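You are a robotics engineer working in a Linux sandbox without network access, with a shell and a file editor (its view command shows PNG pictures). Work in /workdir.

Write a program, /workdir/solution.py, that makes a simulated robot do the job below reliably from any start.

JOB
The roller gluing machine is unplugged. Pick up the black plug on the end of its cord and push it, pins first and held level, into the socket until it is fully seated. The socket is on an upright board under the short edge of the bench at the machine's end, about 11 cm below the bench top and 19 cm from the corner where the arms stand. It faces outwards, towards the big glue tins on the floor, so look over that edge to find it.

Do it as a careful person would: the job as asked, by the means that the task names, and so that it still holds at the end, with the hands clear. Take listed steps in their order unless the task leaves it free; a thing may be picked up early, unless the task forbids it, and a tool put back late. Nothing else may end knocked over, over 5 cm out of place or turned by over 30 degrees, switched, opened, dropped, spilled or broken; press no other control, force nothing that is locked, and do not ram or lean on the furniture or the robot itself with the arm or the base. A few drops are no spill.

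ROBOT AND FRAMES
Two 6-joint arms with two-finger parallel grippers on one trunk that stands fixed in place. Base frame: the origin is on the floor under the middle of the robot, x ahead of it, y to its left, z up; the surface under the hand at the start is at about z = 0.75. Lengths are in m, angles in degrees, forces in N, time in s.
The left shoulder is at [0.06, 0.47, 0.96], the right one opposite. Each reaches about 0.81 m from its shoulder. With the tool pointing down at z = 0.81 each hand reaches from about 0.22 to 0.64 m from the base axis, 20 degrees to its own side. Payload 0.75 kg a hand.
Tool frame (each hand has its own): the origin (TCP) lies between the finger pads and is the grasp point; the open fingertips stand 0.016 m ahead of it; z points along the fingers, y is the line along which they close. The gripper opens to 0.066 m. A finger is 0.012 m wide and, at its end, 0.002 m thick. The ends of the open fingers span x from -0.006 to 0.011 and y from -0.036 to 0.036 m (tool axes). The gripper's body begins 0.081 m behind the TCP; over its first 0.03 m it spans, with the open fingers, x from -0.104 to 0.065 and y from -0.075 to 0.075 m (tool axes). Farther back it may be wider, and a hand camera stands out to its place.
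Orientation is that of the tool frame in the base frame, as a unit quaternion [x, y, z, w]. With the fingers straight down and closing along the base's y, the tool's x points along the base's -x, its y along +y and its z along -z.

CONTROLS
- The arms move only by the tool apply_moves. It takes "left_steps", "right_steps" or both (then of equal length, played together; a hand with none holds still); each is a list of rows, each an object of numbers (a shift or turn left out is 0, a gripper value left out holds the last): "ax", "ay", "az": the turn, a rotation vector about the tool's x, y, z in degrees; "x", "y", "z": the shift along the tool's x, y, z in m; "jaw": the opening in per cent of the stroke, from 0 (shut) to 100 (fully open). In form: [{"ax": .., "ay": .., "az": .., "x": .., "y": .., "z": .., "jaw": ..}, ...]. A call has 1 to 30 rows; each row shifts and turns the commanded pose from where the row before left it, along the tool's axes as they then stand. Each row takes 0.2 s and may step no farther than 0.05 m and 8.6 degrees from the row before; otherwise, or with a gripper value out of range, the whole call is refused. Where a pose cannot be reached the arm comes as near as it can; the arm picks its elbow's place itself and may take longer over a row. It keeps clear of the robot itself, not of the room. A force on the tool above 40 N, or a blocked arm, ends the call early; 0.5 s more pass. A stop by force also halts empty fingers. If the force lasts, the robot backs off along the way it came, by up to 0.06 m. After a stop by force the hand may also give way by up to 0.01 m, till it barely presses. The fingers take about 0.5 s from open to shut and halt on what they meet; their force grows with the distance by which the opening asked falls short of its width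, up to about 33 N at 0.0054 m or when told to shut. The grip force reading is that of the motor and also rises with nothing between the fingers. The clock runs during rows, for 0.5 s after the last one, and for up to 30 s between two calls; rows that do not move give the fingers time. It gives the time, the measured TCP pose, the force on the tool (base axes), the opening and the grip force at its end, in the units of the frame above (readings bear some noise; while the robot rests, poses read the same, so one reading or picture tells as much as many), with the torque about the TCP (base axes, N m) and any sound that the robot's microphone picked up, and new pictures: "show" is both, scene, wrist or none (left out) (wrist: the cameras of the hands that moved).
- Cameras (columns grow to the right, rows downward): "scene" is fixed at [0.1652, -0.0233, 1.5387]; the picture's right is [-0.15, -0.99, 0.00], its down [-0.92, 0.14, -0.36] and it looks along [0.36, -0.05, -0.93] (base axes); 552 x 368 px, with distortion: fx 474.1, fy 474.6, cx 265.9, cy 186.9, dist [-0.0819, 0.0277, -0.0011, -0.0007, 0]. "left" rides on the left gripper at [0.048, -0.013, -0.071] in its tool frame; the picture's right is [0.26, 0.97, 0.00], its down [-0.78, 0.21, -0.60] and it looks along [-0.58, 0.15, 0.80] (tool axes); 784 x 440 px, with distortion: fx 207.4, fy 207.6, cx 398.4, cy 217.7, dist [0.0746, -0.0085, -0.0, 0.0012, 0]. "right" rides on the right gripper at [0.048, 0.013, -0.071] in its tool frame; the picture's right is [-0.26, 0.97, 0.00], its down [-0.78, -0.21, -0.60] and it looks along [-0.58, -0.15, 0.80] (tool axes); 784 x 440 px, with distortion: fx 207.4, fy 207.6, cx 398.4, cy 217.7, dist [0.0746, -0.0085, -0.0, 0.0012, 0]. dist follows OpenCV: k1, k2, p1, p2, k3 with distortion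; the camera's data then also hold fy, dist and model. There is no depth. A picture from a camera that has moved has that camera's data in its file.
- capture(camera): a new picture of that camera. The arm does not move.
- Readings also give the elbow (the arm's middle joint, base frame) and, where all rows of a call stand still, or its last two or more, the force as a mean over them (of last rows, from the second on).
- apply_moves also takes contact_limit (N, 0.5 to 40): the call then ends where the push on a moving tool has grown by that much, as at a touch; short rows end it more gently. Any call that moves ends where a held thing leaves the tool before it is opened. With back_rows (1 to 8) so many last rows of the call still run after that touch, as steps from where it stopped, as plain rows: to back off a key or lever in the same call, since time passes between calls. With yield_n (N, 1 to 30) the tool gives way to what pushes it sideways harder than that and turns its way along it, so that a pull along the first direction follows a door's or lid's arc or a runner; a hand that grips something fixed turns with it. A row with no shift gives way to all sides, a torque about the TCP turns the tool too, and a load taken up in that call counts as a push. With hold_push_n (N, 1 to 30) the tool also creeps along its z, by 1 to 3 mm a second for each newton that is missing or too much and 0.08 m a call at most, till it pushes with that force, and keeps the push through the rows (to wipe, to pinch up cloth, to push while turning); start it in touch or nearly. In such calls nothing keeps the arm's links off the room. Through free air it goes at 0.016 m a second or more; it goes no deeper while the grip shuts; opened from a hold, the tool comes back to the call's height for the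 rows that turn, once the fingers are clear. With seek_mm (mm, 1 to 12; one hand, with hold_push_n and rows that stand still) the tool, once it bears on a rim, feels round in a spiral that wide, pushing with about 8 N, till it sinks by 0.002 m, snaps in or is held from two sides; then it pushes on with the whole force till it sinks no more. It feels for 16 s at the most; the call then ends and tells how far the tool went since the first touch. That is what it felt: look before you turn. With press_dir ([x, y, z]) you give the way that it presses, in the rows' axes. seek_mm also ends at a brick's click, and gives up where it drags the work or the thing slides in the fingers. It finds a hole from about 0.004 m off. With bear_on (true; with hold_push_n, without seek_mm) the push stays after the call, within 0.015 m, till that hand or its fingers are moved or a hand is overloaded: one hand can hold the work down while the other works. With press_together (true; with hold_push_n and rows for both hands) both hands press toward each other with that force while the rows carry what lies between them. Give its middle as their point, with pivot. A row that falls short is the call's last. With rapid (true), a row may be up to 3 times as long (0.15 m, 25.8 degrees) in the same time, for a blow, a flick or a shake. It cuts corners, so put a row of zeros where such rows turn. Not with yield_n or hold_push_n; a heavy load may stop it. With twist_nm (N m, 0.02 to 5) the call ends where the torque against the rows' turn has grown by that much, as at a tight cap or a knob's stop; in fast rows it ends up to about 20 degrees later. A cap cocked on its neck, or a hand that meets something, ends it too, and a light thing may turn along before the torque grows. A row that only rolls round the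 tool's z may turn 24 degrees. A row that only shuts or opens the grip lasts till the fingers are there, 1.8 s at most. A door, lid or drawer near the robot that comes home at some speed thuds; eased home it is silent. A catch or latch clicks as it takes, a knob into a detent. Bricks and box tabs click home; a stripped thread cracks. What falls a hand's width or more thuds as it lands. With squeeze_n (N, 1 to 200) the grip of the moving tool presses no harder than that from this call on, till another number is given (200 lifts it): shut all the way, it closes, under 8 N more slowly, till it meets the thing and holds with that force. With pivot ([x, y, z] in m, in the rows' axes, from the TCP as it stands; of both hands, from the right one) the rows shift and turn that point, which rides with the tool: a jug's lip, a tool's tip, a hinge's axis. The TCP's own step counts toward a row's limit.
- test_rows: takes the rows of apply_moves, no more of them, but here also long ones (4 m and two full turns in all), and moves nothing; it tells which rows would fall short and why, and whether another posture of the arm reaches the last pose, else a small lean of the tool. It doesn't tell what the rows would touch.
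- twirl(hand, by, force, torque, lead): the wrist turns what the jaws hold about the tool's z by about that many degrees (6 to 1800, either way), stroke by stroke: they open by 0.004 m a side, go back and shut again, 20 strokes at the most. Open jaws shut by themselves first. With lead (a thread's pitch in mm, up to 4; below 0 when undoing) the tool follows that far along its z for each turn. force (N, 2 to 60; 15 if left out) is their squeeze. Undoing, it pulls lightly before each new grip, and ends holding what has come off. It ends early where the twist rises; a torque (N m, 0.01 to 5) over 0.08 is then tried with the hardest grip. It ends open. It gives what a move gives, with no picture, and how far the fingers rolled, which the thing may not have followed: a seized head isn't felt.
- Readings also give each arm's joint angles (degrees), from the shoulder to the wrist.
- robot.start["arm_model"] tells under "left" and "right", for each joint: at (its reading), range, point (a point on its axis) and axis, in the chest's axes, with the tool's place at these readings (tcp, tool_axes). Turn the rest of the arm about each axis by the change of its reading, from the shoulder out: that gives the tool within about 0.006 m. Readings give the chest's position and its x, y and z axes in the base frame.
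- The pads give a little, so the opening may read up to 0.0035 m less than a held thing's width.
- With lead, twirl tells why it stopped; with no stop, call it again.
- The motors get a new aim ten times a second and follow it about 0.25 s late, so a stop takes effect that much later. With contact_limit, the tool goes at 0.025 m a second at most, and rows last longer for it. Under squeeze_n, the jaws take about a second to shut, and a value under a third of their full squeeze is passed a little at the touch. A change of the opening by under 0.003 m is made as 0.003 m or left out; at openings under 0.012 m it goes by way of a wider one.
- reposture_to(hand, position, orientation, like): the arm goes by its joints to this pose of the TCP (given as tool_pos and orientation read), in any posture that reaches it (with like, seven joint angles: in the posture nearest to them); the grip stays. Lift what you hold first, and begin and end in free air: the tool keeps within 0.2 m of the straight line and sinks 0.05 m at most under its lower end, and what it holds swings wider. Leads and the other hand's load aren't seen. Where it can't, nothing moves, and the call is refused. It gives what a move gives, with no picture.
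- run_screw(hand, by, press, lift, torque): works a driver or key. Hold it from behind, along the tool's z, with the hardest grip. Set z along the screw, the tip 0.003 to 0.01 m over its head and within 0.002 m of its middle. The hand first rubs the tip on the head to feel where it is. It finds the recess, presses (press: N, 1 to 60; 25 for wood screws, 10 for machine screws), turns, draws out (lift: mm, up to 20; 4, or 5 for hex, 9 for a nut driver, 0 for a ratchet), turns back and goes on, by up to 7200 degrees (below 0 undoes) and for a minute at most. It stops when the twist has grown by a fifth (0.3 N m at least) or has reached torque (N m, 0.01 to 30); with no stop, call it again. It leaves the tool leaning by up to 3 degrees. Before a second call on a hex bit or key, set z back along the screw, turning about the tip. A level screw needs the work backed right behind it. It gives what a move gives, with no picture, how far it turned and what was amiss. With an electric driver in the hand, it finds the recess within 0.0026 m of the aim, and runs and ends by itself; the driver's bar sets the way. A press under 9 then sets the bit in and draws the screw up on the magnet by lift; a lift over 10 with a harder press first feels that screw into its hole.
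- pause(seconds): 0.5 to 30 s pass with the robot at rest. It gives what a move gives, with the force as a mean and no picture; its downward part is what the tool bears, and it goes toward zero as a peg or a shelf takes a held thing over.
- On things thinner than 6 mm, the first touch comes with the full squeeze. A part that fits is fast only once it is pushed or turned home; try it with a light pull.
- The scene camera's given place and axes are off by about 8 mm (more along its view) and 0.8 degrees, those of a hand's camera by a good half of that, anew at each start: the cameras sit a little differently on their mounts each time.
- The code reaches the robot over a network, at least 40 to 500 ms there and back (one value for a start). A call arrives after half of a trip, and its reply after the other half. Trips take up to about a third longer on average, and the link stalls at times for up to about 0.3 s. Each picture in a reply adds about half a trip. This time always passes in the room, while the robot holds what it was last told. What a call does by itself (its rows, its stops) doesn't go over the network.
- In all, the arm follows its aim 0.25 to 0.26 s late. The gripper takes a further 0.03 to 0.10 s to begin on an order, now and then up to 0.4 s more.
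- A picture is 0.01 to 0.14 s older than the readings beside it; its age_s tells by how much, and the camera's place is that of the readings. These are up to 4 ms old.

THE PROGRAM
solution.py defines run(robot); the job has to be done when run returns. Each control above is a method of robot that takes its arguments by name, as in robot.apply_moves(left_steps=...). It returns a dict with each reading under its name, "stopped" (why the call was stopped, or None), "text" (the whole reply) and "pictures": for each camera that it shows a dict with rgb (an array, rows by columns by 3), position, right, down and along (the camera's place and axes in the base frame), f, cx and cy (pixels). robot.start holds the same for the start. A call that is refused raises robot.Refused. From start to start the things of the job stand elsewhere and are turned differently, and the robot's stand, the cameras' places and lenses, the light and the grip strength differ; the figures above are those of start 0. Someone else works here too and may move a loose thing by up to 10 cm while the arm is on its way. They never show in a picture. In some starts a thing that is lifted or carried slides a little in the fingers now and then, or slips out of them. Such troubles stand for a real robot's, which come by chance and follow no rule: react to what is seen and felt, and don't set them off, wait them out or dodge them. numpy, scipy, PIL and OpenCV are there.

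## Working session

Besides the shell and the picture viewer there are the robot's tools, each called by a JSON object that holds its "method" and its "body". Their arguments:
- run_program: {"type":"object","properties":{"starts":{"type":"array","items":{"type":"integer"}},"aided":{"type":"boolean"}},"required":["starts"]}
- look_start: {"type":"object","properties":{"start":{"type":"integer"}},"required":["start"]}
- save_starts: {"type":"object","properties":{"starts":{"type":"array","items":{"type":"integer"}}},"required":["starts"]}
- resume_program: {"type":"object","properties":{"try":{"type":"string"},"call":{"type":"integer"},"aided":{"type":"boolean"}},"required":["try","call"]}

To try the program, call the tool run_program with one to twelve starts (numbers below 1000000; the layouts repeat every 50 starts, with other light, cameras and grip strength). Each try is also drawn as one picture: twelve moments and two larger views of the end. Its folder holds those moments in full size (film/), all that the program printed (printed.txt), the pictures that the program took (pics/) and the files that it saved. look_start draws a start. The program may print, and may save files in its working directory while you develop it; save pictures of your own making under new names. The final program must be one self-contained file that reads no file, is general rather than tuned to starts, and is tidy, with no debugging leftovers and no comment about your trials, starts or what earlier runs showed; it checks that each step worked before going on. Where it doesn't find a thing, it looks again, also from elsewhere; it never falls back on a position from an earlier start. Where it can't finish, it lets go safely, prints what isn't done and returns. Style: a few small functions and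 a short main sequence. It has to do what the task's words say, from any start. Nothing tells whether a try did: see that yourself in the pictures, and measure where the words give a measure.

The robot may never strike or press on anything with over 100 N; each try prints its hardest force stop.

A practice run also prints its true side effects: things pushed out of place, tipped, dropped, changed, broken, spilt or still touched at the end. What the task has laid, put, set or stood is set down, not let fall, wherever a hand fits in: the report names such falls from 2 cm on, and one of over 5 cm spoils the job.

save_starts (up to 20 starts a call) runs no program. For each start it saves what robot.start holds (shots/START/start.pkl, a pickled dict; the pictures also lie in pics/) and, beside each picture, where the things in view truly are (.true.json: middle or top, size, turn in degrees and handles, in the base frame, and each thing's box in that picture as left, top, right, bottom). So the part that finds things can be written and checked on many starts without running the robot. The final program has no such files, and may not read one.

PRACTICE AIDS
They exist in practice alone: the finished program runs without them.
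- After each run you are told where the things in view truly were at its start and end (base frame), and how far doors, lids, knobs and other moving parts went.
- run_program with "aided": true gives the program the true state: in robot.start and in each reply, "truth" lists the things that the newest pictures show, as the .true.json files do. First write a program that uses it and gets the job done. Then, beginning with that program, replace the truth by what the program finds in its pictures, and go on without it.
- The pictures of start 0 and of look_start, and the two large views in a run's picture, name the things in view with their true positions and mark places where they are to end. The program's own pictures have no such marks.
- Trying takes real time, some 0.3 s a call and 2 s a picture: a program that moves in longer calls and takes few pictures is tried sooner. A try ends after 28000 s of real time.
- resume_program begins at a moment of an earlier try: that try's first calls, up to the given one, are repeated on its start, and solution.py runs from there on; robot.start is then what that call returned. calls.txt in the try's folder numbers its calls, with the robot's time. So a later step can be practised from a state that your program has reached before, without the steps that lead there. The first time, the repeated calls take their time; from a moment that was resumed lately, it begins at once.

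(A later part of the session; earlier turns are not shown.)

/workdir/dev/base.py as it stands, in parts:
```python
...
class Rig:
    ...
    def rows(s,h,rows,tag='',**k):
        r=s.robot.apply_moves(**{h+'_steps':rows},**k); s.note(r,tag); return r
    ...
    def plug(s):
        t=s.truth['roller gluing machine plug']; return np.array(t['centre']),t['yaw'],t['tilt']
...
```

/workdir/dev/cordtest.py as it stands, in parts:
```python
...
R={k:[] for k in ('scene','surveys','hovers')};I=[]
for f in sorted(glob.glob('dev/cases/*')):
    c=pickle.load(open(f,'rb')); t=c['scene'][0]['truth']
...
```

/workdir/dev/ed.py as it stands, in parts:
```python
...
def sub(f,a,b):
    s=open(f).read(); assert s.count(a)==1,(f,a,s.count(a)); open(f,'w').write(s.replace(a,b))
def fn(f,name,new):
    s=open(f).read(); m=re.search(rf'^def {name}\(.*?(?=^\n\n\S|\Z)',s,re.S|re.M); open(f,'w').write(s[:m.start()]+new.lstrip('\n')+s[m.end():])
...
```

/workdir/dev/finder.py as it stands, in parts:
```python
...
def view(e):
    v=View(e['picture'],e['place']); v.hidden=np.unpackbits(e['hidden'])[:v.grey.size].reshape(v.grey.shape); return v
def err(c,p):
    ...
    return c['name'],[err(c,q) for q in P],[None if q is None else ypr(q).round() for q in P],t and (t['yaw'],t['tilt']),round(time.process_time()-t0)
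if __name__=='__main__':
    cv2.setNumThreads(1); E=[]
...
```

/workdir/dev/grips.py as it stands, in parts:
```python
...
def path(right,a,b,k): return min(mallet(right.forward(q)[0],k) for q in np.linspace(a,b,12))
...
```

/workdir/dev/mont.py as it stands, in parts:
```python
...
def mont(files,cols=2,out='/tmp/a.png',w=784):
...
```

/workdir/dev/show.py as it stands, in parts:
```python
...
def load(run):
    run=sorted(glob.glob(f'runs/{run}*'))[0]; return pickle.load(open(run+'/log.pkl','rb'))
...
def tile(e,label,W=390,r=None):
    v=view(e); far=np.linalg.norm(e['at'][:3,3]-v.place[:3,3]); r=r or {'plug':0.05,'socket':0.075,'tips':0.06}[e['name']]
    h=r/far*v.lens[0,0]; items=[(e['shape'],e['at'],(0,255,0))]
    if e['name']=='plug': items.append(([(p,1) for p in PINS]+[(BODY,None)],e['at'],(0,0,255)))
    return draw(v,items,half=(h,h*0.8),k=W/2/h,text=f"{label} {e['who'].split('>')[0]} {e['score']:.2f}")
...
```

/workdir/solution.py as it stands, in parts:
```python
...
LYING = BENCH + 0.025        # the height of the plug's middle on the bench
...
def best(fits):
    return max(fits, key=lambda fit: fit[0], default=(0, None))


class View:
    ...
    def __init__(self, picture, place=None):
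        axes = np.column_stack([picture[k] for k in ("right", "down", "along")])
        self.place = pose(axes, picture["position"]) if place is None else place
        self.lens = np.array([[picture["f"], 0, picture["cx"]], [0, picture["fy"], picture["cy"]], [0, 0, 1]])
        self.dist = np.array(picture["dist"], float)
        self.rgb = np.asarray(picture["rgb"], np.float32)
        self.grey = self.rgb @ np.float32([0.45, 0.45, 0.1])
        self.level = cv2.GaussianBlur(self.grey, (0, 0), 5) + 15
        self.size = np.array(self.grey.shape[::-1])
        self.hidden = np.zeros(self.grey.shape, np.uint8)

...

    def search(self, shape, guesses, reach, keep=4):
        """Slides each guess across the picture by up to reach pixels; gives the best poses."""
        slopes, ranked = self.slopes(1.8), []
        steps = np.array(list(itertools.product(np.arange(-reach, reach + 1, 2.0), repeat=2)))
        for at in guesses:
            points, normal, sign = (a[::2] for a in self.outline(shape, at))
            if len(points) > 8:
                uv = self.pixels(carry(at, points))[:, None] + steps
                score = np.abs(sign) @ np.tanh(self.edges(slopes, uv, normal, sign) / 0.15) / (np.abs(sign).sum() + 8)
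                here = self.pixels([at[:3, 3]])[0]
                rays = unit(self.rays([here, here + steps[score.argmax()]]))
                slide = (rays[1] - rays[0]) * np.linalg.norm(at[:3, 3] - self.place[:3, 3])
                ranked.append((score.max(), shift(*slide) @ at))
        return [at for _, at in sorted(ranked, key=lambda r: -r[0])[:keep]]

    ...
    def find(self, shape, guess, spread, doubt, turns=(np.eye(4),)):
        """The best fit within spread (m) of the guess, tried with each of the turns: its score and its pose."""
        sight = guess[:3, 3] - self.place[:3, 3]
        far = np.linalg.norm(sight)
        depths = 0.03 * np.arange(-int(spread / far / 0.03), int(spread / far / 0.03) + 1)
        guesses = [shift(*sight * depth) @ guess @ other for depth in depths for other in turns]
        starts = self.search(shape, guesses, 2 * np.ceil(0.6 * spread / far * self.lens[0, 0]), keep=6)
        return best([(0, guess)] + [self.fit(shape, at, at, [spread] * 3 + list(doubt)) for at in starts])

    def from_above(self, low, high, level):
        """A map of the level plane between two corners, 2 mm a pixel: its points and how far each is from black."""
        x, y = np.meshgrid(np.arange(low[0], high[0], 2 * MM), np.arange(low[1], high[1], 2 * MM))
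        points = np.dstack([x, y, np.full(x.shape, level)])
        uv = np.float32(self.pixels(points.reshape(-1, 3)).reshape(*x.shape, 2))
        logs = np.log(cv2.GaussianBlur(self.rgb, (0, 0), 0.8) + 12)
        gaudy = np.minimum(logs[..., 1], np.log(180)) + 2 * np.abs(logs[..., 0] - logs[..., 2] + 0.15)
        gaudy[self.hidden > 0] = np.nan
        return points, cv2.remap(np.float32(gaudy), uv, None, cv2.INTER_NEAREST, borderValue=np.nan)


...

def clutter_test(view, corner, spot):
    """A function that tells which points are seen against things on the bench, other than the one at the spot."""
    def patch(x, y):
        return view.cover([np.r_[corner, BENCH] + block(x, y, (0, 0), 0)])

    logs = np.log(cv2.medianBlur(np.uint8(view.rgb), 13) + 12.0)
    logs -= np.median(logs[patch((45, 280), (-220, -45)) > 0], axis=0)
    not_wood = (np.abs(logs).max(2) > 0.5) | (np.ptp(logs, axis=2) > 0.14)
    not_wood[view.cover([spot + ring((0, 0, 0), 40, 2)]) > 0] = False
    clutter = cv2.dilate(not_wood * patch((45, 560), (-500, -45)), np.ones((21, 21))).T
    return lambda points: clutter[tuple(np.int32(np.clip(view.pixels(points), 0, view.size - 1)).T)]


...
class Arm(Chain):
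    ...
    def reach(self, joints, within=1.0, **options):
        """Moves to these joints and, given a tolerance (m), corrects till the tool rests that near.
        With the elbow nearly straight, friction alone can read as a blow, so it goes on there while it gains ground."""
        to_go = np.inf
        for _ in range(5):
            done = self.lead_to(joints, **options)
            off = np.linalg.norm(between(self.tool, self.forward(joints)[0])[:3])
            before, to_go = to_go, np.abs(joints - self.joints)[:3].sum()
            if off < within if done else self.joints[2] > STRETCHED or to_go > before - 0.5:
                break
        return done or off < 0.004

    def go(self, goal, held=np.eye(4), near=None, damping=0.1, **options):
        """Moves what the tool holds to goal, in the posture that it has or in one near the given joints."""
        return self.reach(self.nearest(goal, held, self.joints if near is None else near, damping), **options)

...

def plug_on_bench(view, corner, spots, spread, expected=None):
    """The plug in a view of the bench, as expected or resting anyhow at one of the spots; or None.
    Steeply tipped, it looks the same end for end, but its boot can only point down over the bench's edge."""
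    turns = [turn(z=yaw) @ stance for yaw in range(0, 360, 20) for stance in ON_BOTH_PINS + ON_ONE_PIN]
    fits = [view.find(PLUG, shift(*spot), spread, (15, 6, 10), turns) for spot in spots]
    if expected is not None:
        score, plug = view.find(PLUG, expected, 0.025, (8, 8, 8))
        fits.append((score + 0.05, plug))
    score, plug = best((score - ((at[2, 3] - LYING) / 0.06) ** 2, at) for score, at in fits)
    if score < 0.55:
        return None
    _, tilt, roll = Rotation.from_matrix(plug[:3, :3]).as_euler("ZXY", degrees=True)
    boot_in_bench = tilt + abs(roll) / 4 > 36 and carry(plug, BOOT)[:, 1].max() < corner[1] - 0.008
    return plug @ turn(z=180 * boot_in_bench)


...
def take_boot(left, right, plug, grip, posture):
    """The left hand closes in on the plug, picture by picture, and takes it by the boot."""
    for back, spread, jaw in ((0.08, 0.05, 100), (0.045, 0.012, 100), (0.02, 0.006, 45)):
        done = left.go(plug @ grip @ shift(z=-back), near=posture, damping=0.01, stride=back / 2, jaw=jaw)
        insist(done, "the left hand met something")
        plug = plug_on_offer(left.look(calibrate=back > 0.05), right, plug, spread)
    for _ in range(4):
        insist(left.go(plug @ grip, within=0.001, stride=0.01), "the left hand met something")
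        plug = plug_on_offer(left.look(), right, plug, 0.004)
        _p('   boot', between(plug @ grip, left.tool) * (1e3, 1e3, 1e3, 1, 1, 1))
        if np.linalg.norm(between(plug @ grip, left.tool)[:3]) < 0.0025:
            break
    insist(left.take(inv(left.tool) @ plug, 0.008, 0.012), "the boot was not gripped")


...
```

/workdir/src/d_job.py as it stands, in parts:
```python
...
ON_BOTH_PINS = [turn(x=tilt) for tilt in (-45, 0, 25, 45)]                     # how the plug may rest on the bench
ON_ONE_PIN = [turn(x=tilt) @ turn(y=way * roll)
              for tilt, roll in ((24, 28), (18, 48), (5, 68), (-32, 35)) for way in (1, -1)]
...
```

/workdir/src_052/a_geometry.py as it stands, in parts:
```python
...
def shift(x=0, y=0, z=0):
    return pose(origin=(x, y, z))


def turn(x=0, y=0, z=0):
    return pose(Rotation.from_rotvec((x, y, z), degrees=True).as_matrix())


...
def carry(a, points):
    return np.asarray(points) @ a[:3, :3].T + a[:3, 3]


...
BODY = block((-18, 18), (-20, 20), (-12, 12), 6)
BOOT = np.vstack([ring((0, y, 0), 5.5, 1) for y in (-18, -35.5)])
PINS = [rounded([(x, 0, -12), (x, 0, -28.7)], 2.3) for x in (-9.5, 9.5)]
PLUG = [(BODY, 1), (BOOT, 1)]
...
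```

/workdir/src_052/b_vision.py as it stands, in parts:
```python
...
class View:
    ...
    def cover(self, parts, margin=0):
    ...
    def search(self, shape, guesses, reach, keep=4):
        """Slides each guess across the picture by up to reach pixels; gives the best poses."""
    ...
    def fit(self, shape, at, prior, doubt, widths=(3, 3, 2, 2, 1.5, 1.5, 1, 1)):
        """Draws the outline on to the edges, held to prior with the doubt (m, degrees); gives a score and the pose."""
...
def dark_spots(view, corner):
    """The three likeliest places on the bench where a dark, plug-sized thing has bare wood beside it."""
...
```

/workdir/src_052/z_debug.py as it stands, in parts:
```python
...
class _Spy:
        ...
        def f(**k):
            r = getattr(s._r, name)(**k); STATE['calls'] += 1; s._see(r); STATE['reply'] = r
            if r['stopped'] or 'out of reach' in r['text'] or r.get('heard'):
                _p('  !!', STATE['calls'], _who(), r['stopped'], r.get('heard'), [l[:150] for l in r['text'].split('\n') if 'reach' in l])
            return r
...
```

View /tmp/a.png

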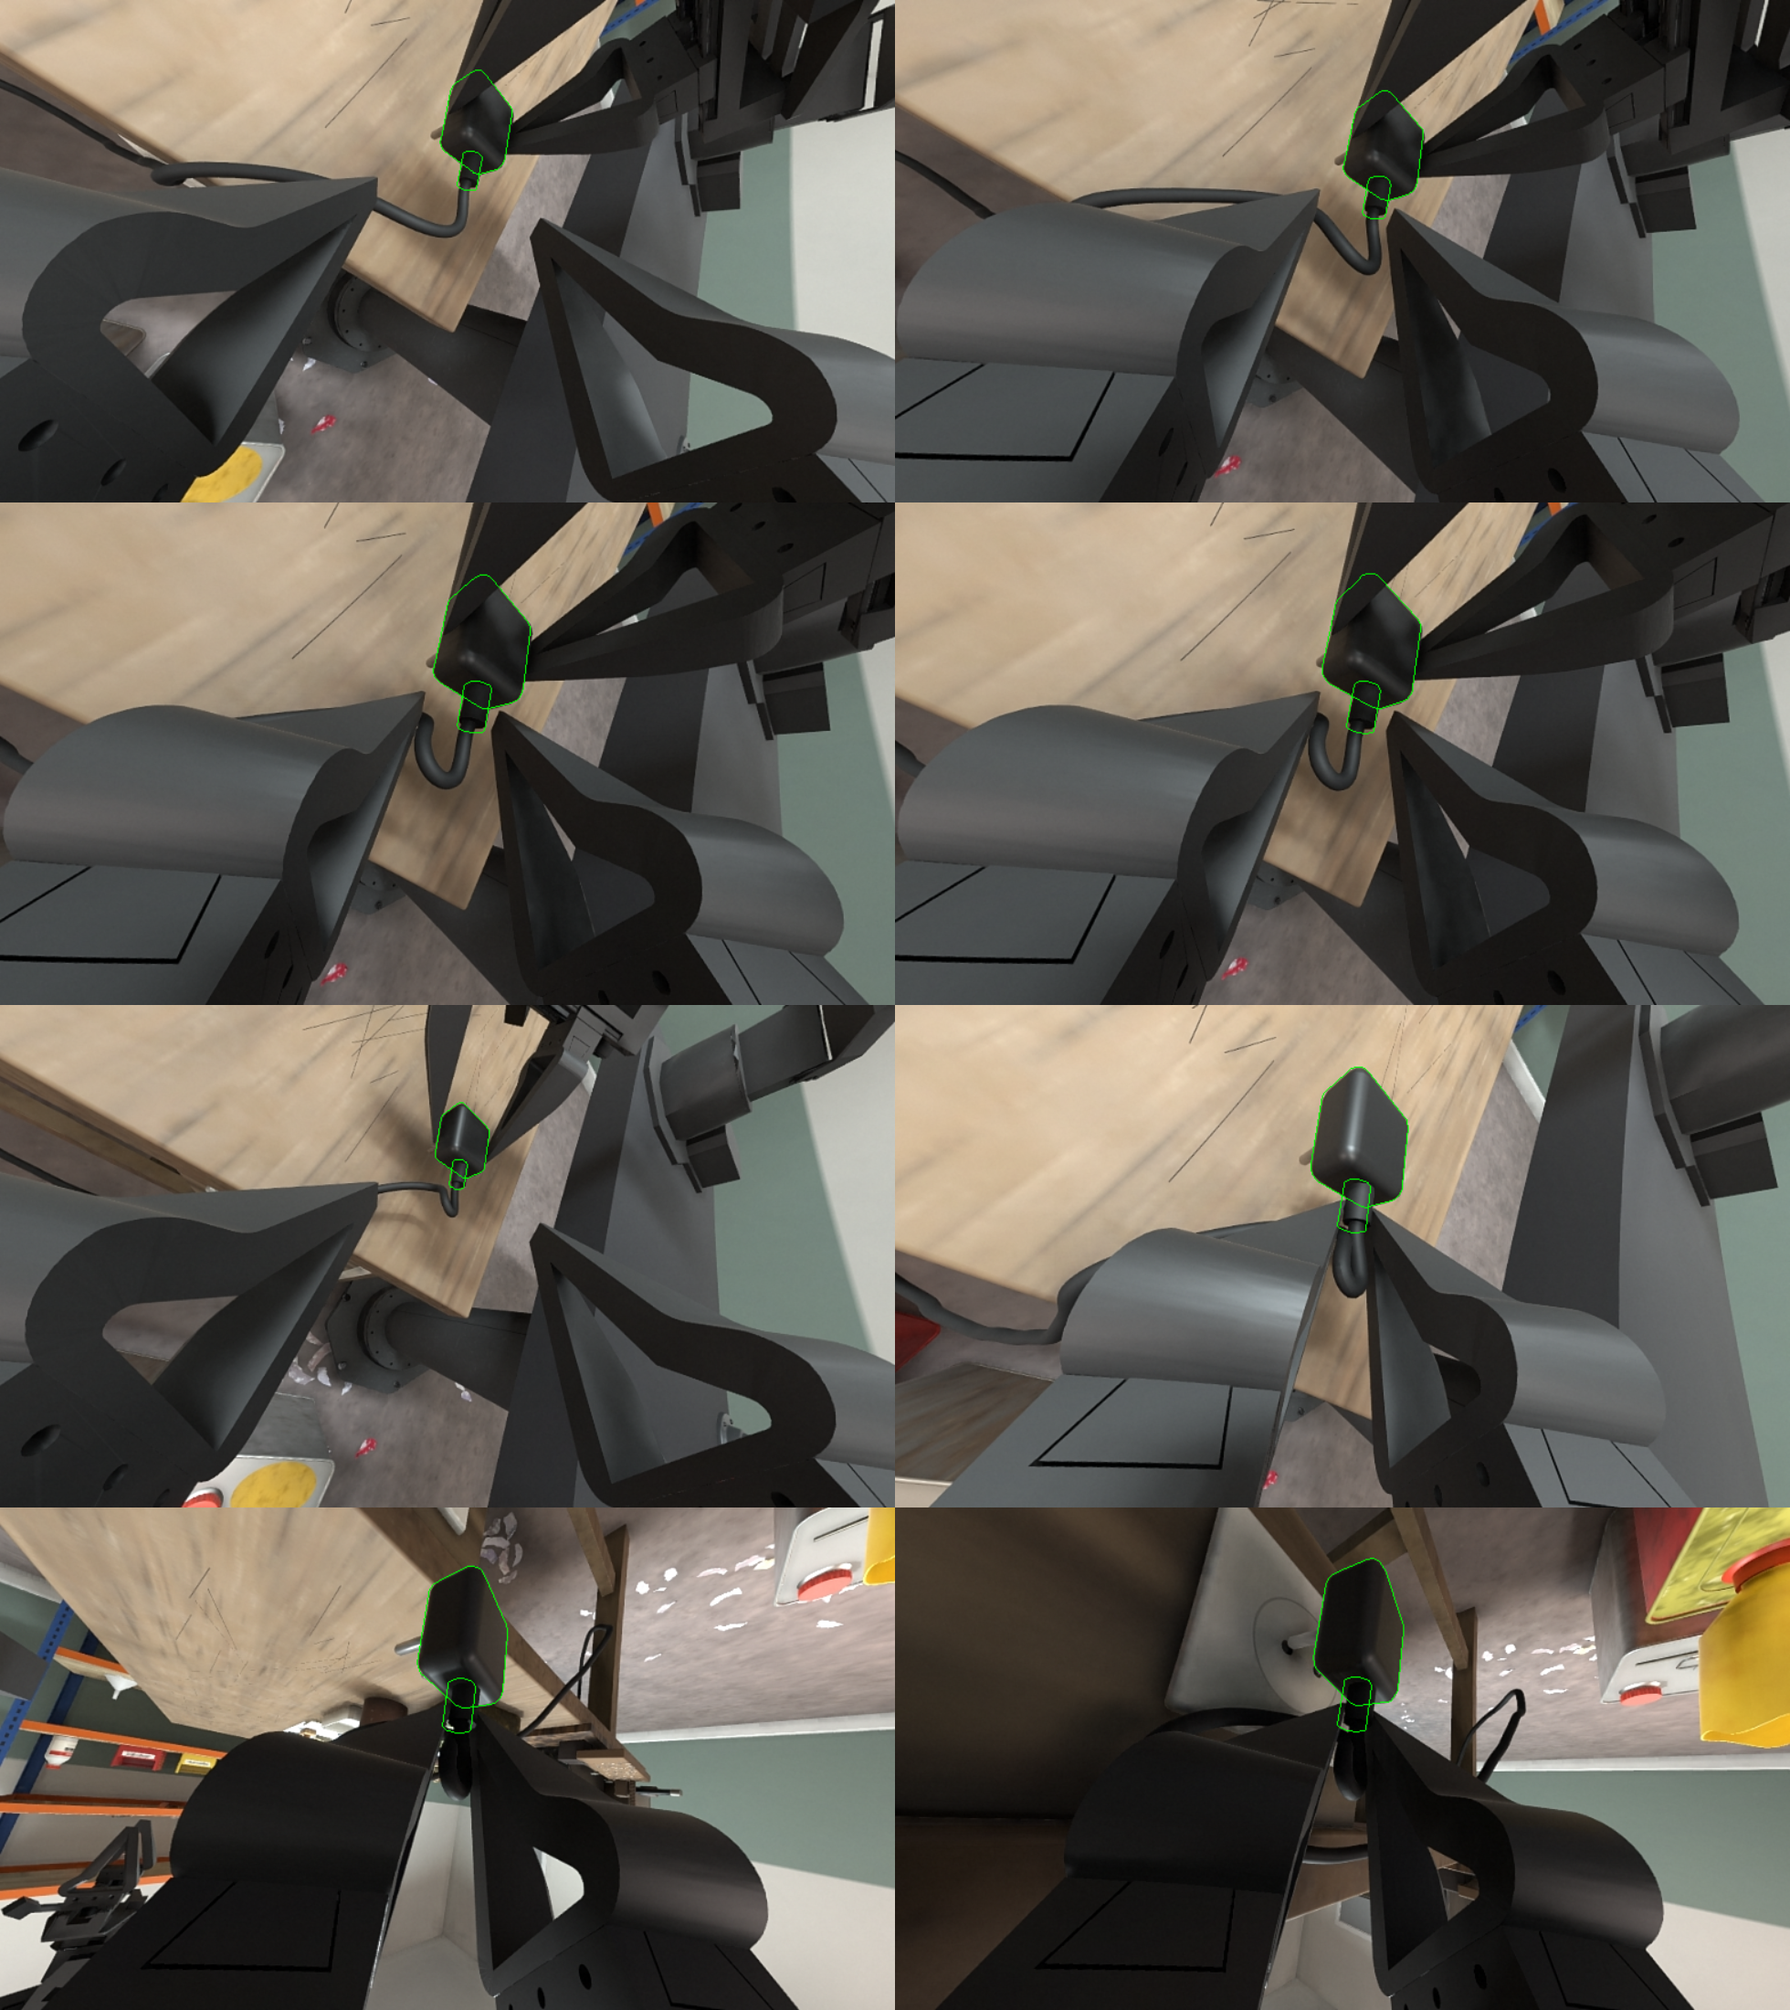

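```bash
cd /workdir && python dev/cases.py 049 050 051 052 053 && ls dev/cases | wc -l && ls dev/cases | cut -c1-3 | sort | uniq -c | tr '\n' ' '; cat dev/pic.py | head -20; cat dev/ed.py; cat build.sh; (time python dev/finder.py 05) 2>&1 | tail -30
```

```text
204
      2 036       4 037       3 038       3 039      11 040      16 041      14 042      11 044      38 046      16 047      16 048       9 049       4 050       7 051      28 052      22 053 exec(open('dev/tools.py').read())
def _p(*a): pass
exec(open('src/d_job.py').read())
from PIL import Image
def pic(f):
    j=json.load(open(f.replace('.png','')+'.json')); j['rgb']=np.array(Image.open(f.replace('.png','')+'.png').convert('RGB')); return j
def tile(v,at,label='',W=390,r=0.05):
    far=np.linalg.norm(at[:3,3]-v.place[:3,3]); h=r/far*v.lens[0,0]
    return draw(v,[(PLUG,at,(0,255,0)),([(p,1) for p in PINS]+[(BODY,None)],at,(0,0,255))],half=(h,h*0.8),k=W/2/h,text=label)
import re
def sub(f,a,b):
    s=open(f).read(); assert s.count(a)==1,(f,a,s.count(a)); open(f,'w').write(s.replace(a,b))
def fn(f,name,new):
    s=open(f).read(); m=re.search(rf'^def {name}\(.*?(?=^\n\n\S|\Z)',s,re.S|re.M); open(f,'w').write(s[:m.start()]+new.lstrip('\n')+s[m.end():])
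A,B,C,D=('src/a_geometry.py','src/b_vision.py','src/c_arm.py','src/d_job.py')
#!/bin/sh
cd /workdir; cat src/a_geometry.py src/b_vision.py src/c_arm.py src/d_job.py > solution.py
if [ "$1" = stress ]; then cat src/y_stress.py >> solution.py; fi
if [ "$1" = final ]; then sed -i '/^ *_p(/d' solution.py; cp solution.py /tmp/sol.py; else cat src/z_debug.py >> solution.py; fi
python -c "import ast;ast.parse(open('solution.py').read())"
052_start15_47 [34, 29, 8] [array([130., -30.,  30.]), array([123., -28.,  23.]), array([125., -15.,   2.])] (125.0, 7) 21
052_start15_60 [43, 1, 1] [array([122., -31.,  35.]), array([117.,  -2.,   1.]), array([117.,  -3.,   1.])] (117.0, 2) 21
052_start20_42 [15, 147, 5] [array([-71.,  26., -32.]), array([107., -33.,  27.]), array([-73.,  26.,  25.])] (-56.0, 39) 16
052_start20_55 [17, 142, 5] [array([-91.,  28., -32.]), array([ 85., -36.,  28.]), array([-91.,  25.,  27.])] (-74.0, 40) 18
052_start3_25 [177, 2] [array([114., -49.,  -4.]), array([-67., -47.,  -3.])] (-67.0, 45) 12
052_start3_85 [178, 1] [array([105., -48.,   2.]), array([-80., -45.,  -6.])] (-75.0, 45) 11
052_start9_75 [32, 35, 2] [array([-146.,  -26.,  -38.]), array([-135.,   13.,   47.]), array([-131.,   11.,   -1.])] (-132.0, 13) 11
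053_start129_4 [27, 2, 1] [array([116.,  16., -26.]), array([116.,  10.,  -0.]), array([115.,   8.,   1.])] None 15
053_start70_151 [999, 999] [None, None] None 13
053_start70_166 [999, 999] [None, None] None 10
053_start70_181 [999, 999] [None, None] None 12
053_start70_202 [-1, 999] [array([-160.,  -33.,  -42.]), None] None 11
053_start70_223 [-1, 999] [array([-160.,  -35.,  -41.]), None] None 10
053_start70_244 [-1, 999] [array([-160.,  -34.,  -42.]), None] None 11
053_start70_41 [176, 180, 1] [array([ 96., -37.,  -2.]), array([ 92., -33.,  -2.]), array([-88.,  25.,   0.])] None 13
053_start82_4 [39, 1, 1] [array([167., -24., -31.]), array([170.,   3.,  -2.]), array([171.,   3.,  -2.])] None 22
053_start87_16 [-1, -1, 999] [array([120.,  12., -47.]), array([106., -33.,  34.]), None] None 32
053_start87_28 [55, 40, 1] [array([120.,  14.,  46.]), array([105., -36.,   2.]), array([114.,   2.,  -6.])] None 18
053_start87_4 [-1, -1, 999] [array([120.,  14.,  46.]), array([106., -32.,  34.]), None] None 27
0 50 median 7.0 >18: 12
1 53 median 3.0 >18: 12
2 40 median 2.0 >18: 2
time 16.721311475409838

real	8m44.920s
user	16m55.609s
sys	0m3.552s
```

```bash
cd /workdir && cat > dev/cands.py <<'EOF'
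"""Caches many candidate fits for the survey and first hover of each case."""
exec(open('dev/finder.py').read().split("def job")[0])
os.makedirs('dev/cands',exist_ok=True)
def cands(v,spot,spread):
    turns = [turn(z=yaw) @ stance for yaw in range(0, 360, 20) for stance in ON_BOTH_PINS + ON_ONE_PIN]
    guess=shift(*spot); sight = guess[:3, 3] - v.place[:3, 3]; far = np.linalg.norm(sight)
    depths = 0.03 * np.arange(-int(spread / far / 0.03), int(spread / far / 0.03) + 1)
    guesses = [shift(*sight * depth) @ guess @ other for depth in depths for other in turns]
    starts = v.search(PLUG, guesses, 2 * np.ceil(0.6 * spread / far * v.lens[0, 0]), keep=60)
    return [(at,)+v.fit(PLUG, at, at, [spread] * 3 + [15,6,10]) for at in starts]
def job(f):
    c=pickle.load(open(f,'rb')); out=f.replace('cases','cands')
    if os.path.exists(out) or not c['hovers']: return
    corner=c['socket'][:2,3]-(0.19,0); ref=c['hovers'][-1]['at']; R={}
    s=view(c['scene'][0]); h=view(c['surveys'][0])
    for k,v,spread in (('scene',s,0.008),('survey',h,0.025)):
        sp=[q for q in dark_spots(v,corner) if np.linalg.norm(q[:2]-ref[:2,3])<0.05]
        if sp: R[k]=cands(v,sp[0],spread)
    pickle.dump(R,open(out,'wb'))
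if __name__=='__main__':
    cv2.setNumThreads(1)
    with Pool(2) as P: P.map(job,sorted(glob.glob('dev/cases/*'))[::-1],1)
EOF
export OMP_NUM_THREADS=1 OPENBLAS_NUM_THREADS=1; time timeout 570 python dev/cands.py; ls dev/cands | wc -l
```

```text
107
real	9m30.013s
user	0m0.618s
sys	0m0.111s
```

```bash
cd /workdir && export OMP_NUM_THREADS=1 OPENBLAS_NUM_THREADS=1; time timeout 575 python dev/cands.py; ls dev/cands | wc -l
```

```text
181
real	6m25.378s
user	12m25.522s
sys	0m4.309s
```

```bash
cd /workdir && cat > dev/rules.py <<'EOF'
exec(open('dev/finder.py').read().split("def job")[0])
def boot_seen(view, plug):
    body, boot, about = (view.cover([carry(plug, part)]) for part in (BODY, BOOT, 2 * BODY))
    if not hasattr(view,'red'):
        logs = np.log(cv2.GaussianBlur(view.rgb,(0,0),0.8) + 12); view.red = logs[..., 0] - logs[..., 2]
    m=about>body; b=boot>body
    if not m.any(): return 0
    black = (view.grey[b] < 0.75 * np.percentile(view.grey[m], 70)) & (view.red[b] < np.median(view.red[m]) - 0.08)
    return (2 * black.sum() - black.size) / (boot.sum() + 1)
def inbench(plug,corner):
    _, tilt, roll = Rotation.from_matrix(plug[:3, :3]).as_euler("ZXY", degrees=True)
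    return tilt + abs(roll) / 4 > 36 and carry(plug, BOOT)[:, 1].max() < corner[1] - 0.008
def prep(f):
    c=pickle.load(open(f.replace('cands','cases'),'rb')); R=pickle.load(open(f,'rb')); corner=c['socket'][:2,3]-(0.19,0); out={}
    for k,key,spread in (('scene','scene',0.008),('survey','surveys',0.025)):
        if k not in R: continue
        v=view(c[key][0]); rows=[]
        for i,(st,s,at) in enumerate(R[k]):
            fl=at@turn(z=180)
            rows.append((i,s,at[2,3],boot_seen(v,at),boot_seen(v,fl),inbench(at,corner),inbench(fl,corner),err(c,at),err(c,fl),*ypr(at),carry(at,np.vstack([BODY,BOOT]+PINS))[:,2].min()))
        out[k]=np.array(rows,float)
    return c['name'],out
if __name__=='__main__':
    cv2.setNumThreads(1)
    with Pool(2) as P: D=dict(P.map(prep,sorted(glob.glob('dev/cands/*'))))
    pickle.dump(D,open('dev/rules.pkl','wb'))
EOF
export OMP_NUM_THREADS=1 OPENBLAS_NUM_THREADS=1; time python dev/rules.py; cat > dev/rules2.py <<'EOF'
import pickle,numpy as np
D=pickle.load(open('dev/rules.pkl','rb'))
def ev(kind,keep,w,pen,verbose=False):
    bad=[];n=0
    for name,o in D.items():
        if kind not in o or o[kind][0,7]<0: continue
        r=o[kind][:keep]; n+=1
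        s=r[:,1]-((r[:,2]-0.775)/0.06)**2
        if w is None:
            i=s.argmax(); e=r[i,8] if r[i,5] else r[i,7]
        else:
            flip=(r[:,4]-pen*r[:,6]>r[:,3]-pen*r[:,5]+0.15)
            s=s+w*np.where(flip,r[:,4],r[:,3]); i=s.argmax(); e=r[i,8] if flip[i] else r[i,7]
        if e>18: bad.append((name,e,r[i].round(2).tolist()))
    if verbose:
        for b in bad: print(b)
    return f"{sum(b[1]<100 for b in bad)}+{sum(b[1]>=100 for b in bad)}/{n}"
if __name__=='__main__':
  for kind in ('scene','survey'):
    for keep in (6,12,24,40,60):
        print(kind,keep,[ev(kind,keep,w,p) for w,p in ((None,0),(0,0.3),(0,0.6),(0,1),(0.05,0.3),(0.05,0.6),(0.1,0.6))])
EOF
python dev/rules2.py
```

```text
scene 6 ['26+8/162', '27+4/162', '27+4/162', '27+6/162', '30+3/162', '30+3/162', '31+3/162']
scene 12 ['22+9/162', '25+4/162', '25+4/162', '25+5/162', '27+3/162', '27+3/162', '30+3/162']
scene 24 ['20+11/162', '24+4/162', '24+4/162', '23+6/162', '28+3/162', '28+3/162', '30+3/162']
scene 40 ['23+10/162', '25+4/162', '25+4/162', '24+6/162', '29+3/162', '29+3/162', '30+3/162']
scene 60 ['23+10/162', '25+4/162', '25+4/162', '24+6/162', '27+3/162', '27+3/162', '29+3/162']
survey 6 ['20+14/161', '21+9/161', '22+8/161', '23+7/161', '22+9/161', '23+8/161', '22+9/161']
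survey 12 ['15+14/161', '16+9/161', '17+8/161', '17+8/161', '15+9/161', '16+8/161', '16+9/161']
survey 24 ['5+10/161', '6+6/161', '6+6/161', '6+6/161', '6+6/161', '6+6/161', '7+6/161']
survey 40 ['4+9/161', '5+5/161', '5+5/161', '5+5/161', '6+6/161', '6+6/161', '6+6/161']
survey 60 ['5+8/161', '5+6/161', '5+6/161', '5+6/161', '6+6/161', '6+6/161', '6+6/161']
real	1m0.786s
user	1m50.088s
sys	0m2.303s
```

```bash
cd /workdir && python - <<'EOF'
exec(open('dev/rules2.py').read().split("if __name__")[0])
print(ev('survey',40,0,0.6,True)); 
import itertools
exec(open('dev/finder.py').read().split("def job")[0])
I=[]
for name,o in D.items():
    if 'survey' not in o or o['survey'][0,7]<0: continue
    r=o['survey'][:40]; s=r[:,1]-((r[:,2]-0.775)/0.06)**2; i=s.argmax(); flip=r[i,4]-0.6*r[i,6]>r[i,3]-0.6*r[i,5]+0.15
    if r[i,8 if flip else 7]>18:
        c=pickle.load(open(f'dev/cases/{name}.pkl','rb')); R=pickle.load(open(f'dev/cands/{name}.pkl','rb'))
        I.append(tile(view(c['surveys'][0]),R['survey'][i][2]@turn(z=180*flip),name))
        good=[(int(q[0]),round(q[1],2)) for q in o['survey'] if q[7]<=18][:4]; print(name,'good',good,ypr(c['hovers'][-1]['at']),c['scene'][0]['truth'] and (c['scene'][0]['truth']['yaw'],c['scene'][0]['truth']['tilt']))
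mont(I,5,w=390)
EOF
```

```text
('041_start218_4', np.float64(28.0), [24.0, 0.7, 0.78, 0.15, -0.75, 0.0, 0.0, 28.0, 177.0, 55.5, 5.1, -27.2, 0.75])
('046_start37_50', np.float64(157.0), [11.0, 0.72, 0.77, 0.0, -0.03, 1.0, 0.0, 6.0, 157.0, 129.4, 28.9, 31.9, 0.75])
('046_start37_78', np.float64(156.0), [21.0, 0.75, 0.77, 0.0, 0.02, 1.0, 0.0, 7.0, 156.0, 128.6, 27.5, 34.5, 0.74])
('047_start3_58', np.float64(25.0), [3.0, 0.68, 0.77, 0.69, -0.84, 1.0, 0.0, 25.0, 171.0, -24.4, 41.9, 2.2, 0.74])
('047_start8_61', np.float64(137.0), [17.0, 0.61, 0.76, 0.27, -0.8, 1.0, 0.0, 137.0, 129.0, -17.0, 33.9, 41.3, 0.74])
('048_start34_22', np.float64(74.0), [3.0, 0.44, 0.76, 0.0, -0.07, 1.0, 0.0, 146.0, 74.0, 143.8, 35.1, -21.8, 0.74])
('048_start34_37', np.float64(84.0), [3.0, 0.46, 0.76, -0.02, 0.0, 0.0, 1.0, 84.0, 128.0, -53.8, -39.1, 25.1, 0.74])
('048_start3_46', np.float64(80.0), [21.0, 0.69, 0.76, 0.03, -0.31, 0.0, 0.0, 80.0, 100.0, -161.9, 35.9, -32.5, 0.74])
('048_start3_98', np.float64(178.0), [15.0, 0.72, 0.77, 0.09, 0.0, 0.0, 1.0, 178.0, 5.0, -84.8, -33.1, -41.1, 0.74])
('049_start53_42', np.float64(179.0), [34.0, 0.68, 0.77, 0.0, 0.0, 0.0, 0.0, 179.0, 3.0, 139.3, 47.5, 0.9, 0.74])
5+5/161
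041_start218_4 good [(20, np.float64(0.7)), (21, np.float64(0.69)), (22, np.float64(0.7)), (23, np.float64(0.69))] [50.9  0.1  0.1] None
046_start37_50 good [(2, np.float64(0.69)), (5, np.float64(0.7)), (6, np.float64(0.69)), (7, np.float64(0.71))] [127.8  26.8  34.1] (152.0, 47)
046_start37_78 good [(1, np.float64(0.72)), (5, np.float64(0.72)), (6, np.float64(0.74)), (8, np.float64(0.74))] [128.   26.4  34.9] (153.0, 47)
047_start3_58 good [(32, np.float64(0.68)), (43, np.float64(0.68)), (44, np.float64(0.73)), (57, np.float64(0.73))] [-29.1  17.   -1.4] (-32.0, 17)
047_start8_61 good [] [-26.6   2.2  -4.4] (146.0, 180)
048_start34_22 good [] [ -7.9  25.9 -10.2] None
048_start34_37 good [] [-10.2  24.6  -7.9] None
048_start3_46 good [(3, np.float64(0.62)), (6, np.float64(0.62)), (11, np.float64(0.61)), (14, np.float64(0.64))] [95.4 33.  33. ] None
048_start3_98 good [(0, np.float64(0.69)), (1, np.float64(0.69)), (5, np.float64(0.69)), (7, np.float64(0.69))] [94.7 29.9 38.2] None
049_start53_42 good [(6, np.float64(0.67)), (38, np.float64(0.68))] [-42.5 -49.9  -3.2] None
```

View /tmp/a.png

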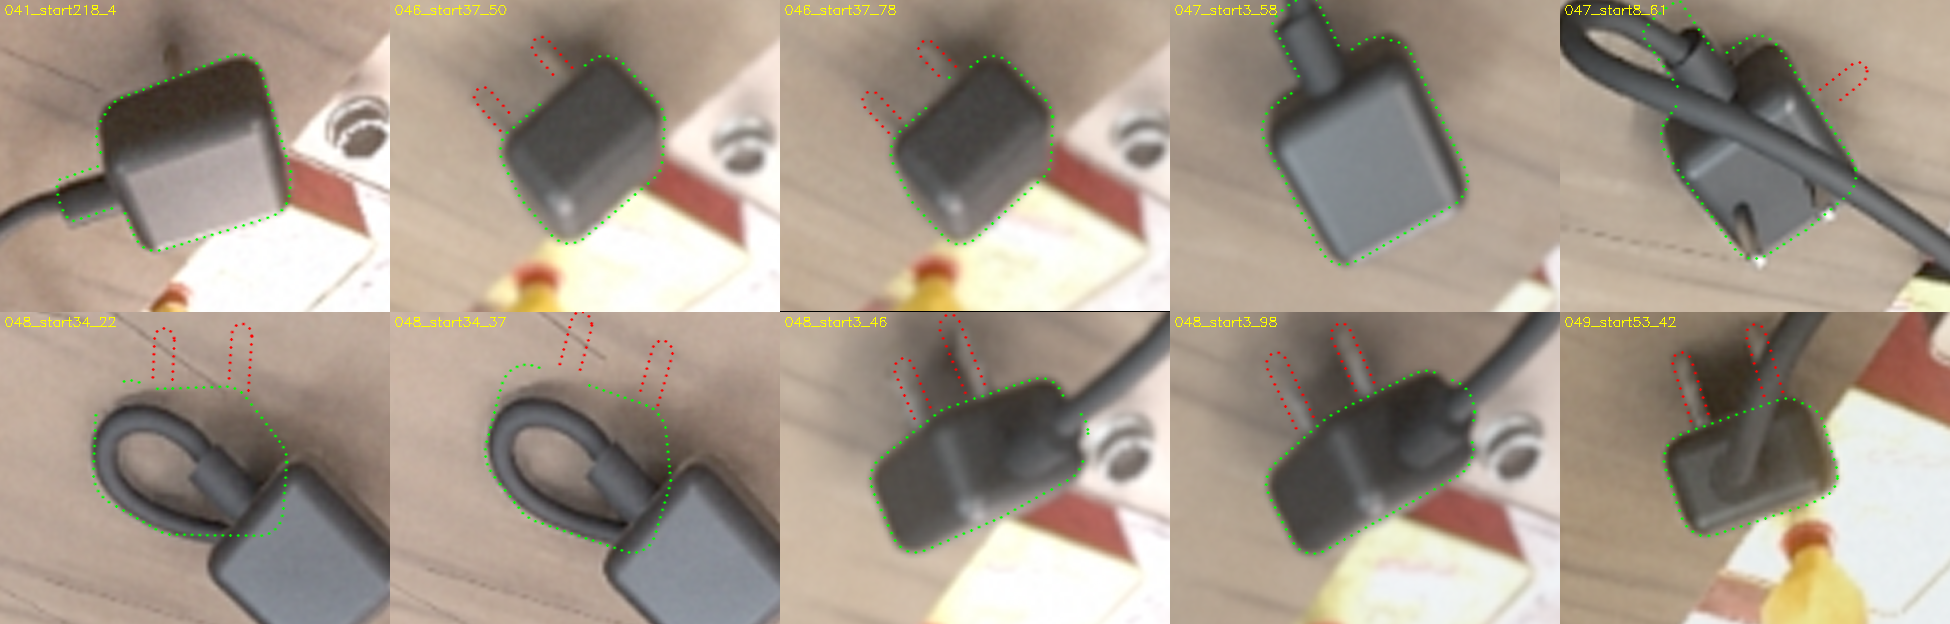

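```bash
cd /workdir && python - <<'EOF'
exec(open('dev/ed.py').read())
sub(B,"""        starts = self.search(shape, guesses, 2 * np.ceil(0.6 * spread / far * self.lens[0, 0]), keep=6)
""","""        starts = self.search(shape, guesses, 2 * np.ceil(0.6 * spread / far * self.lens[0, 0]), 6 + len(turns) // 7)
""")
sub(B,"def search(self, shape, guesses, reach, keep=4):","def search(self, shape, guesses, reach, keep):")
sub(B,"""        self.size = np.array(self.grey.shape[::-1])
""","""        self.logs = np.log(cv2.GaussianBlur(self.rgb, (0, 0), 0.8) + 12)
        self.warmth = self.logs[..., 0] - self.logs[..., 2]
        self.size = np.array(self.grey.shape[::-1])
""")
sub(B,"""        logs = np.log(cv2.GaussianBlur(self.rgb, (0, 0), 0.8) + 12)
        gaudy = np.minimum(logs[..., 1], np.log(180)) + 2 * np.abs(logs[..., 0] - logs[..., 2] + 0.15)
""","""        gaudy = np.minimum(self.logs[..., 1], np.log(180)) + 2 * np.abs(self.warmth + 0.15)
""")
sub(B,"""def clutter_test(view, corner, spot):""",'''def boot_showing(view, plug):
    """How much of the boot's place beside the body looks black (up to 1), or like wood, lit or shaded (down to -1)."""
    body, boot, about = (view.cover([carry(plug, part)]) for part in (BODY, BOOT, 2 * BODY))
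    if not np.any(about > body):
        return 0
    black = view.grey < 0.75 * np.percentile(view.grey[about > body], 70)
    black &= view.warmth < np.median(view.warmth[about > body]) - 0.08
    return np.where(black, 1, -1)[boot > body].sum() / (boot.sum() + 1)


def clutter_test(view, corner, spot):''')
fn(D,"plug_on_bench",'''
def right_way_round(view, corner, plug):
    """The body looks the same end for end. The boot tells which end is which, and cannot point into the bench."""
    def evidence(at):
        _, tilt, roll = Rotation.from_matrix(at[:3, :3]).as_euler("ZXY", degrees=True)
        in_bench = tilt + abs(roll) / 4 > 36 and carry(at, BOOT)[:, 1].max() < corner[1] - 0.008
        return boot_showing(view, at) - 0.6 * in_bench

    other = plug @ turn(z=180)
    return other if evidence(other) > evidence(plug) + 0.15 else plug


def plug_on_bench(view, corner, spots, spread, expected=None):
    """The plug in a view of the bench, as expected or resting anyhow at one of the spots; or None."""
    turns = [turn(z=yaw) @ stance for yaw in range(0, 360, 20) for stance in ON_BOTH_PINS + ON_ONE_PIN]
    fits = [view.find(PLUG, shift(*spot), spread, (15, 6, 10), turns) for spot in spots]
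    if expected is not None:
        score, plug = view.find(PLUG, expected, 0.025, (8, 8, 8))
        fits.append((score + 0.05, plug))
    score, plug = best((score - ((at[2, 3] - LYING) / 0.06) ** 2, at) for score, at in fits)
    return right_way_round(view, corner, plug) if score > 0.55 else None
''')
sub(D,'''    """The left hand closes in on the plug, picture by picture, and takes it by the boot."""
    for back, spread, jaw in ((0.08, 0.05, 100), (0.045, 0.012, 100), (0.02, 0.006, 45)):
        done = left.go(plug @ grip @ shift(z=-back), near=posture, damping=0.01, stride=back / 2, jaw=jaw)
''','''    """The left hand closes in on the plug, picture by picture, and takes it by the boot.
    The fingers come narrow and from above, so that their tips do not catch a cord that curls sideways."""
    for back, spread, jaw in ((0.08, 0.05, 100), (0.045, 0.012, 38), (0.02, 0.006, 38)):
        done = left.go(plug @ grip @ shift(0.007, 0, -back), near=posture, damping=0.01, stride=back / 2, jaw=jaw)
''')
sub(D,"""    for _ in range(5):
        left.go(socket @ shift(z=back + 0.018)""","""    for _ in range(8):
        left.go(socket @ shift(z=back + 0.018)""")
EOF
./build.sh; awk 'length>120' solution.py | grep -v "_p(" | head -3
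```

```text
    z = g[:3, 2]; return f"lean {np.degrees(np.arcsin(-z[1])):.0f} side {np.degrees(np.arctan2(-z[0], -z[2])):.0f} flip {np.sign(g[1, 0]):.0f}"
    pickle.dump(dict(call=STATE['calls'], arm={k: v for k, v in vars(arm).items() if k not in ('robot', 'reply')}, more=more), open(f"ckpt{STATE['calls']}.pkl", 'wb'))
    return '>'.join(f.name for f in traceback.extract_stack() if f.filename == traceback.extract_stack()[-1].filename and f.name not in ('run','_run','f','_who','_find','_drive','_look','<listcomp>','<genexpr>'))
```

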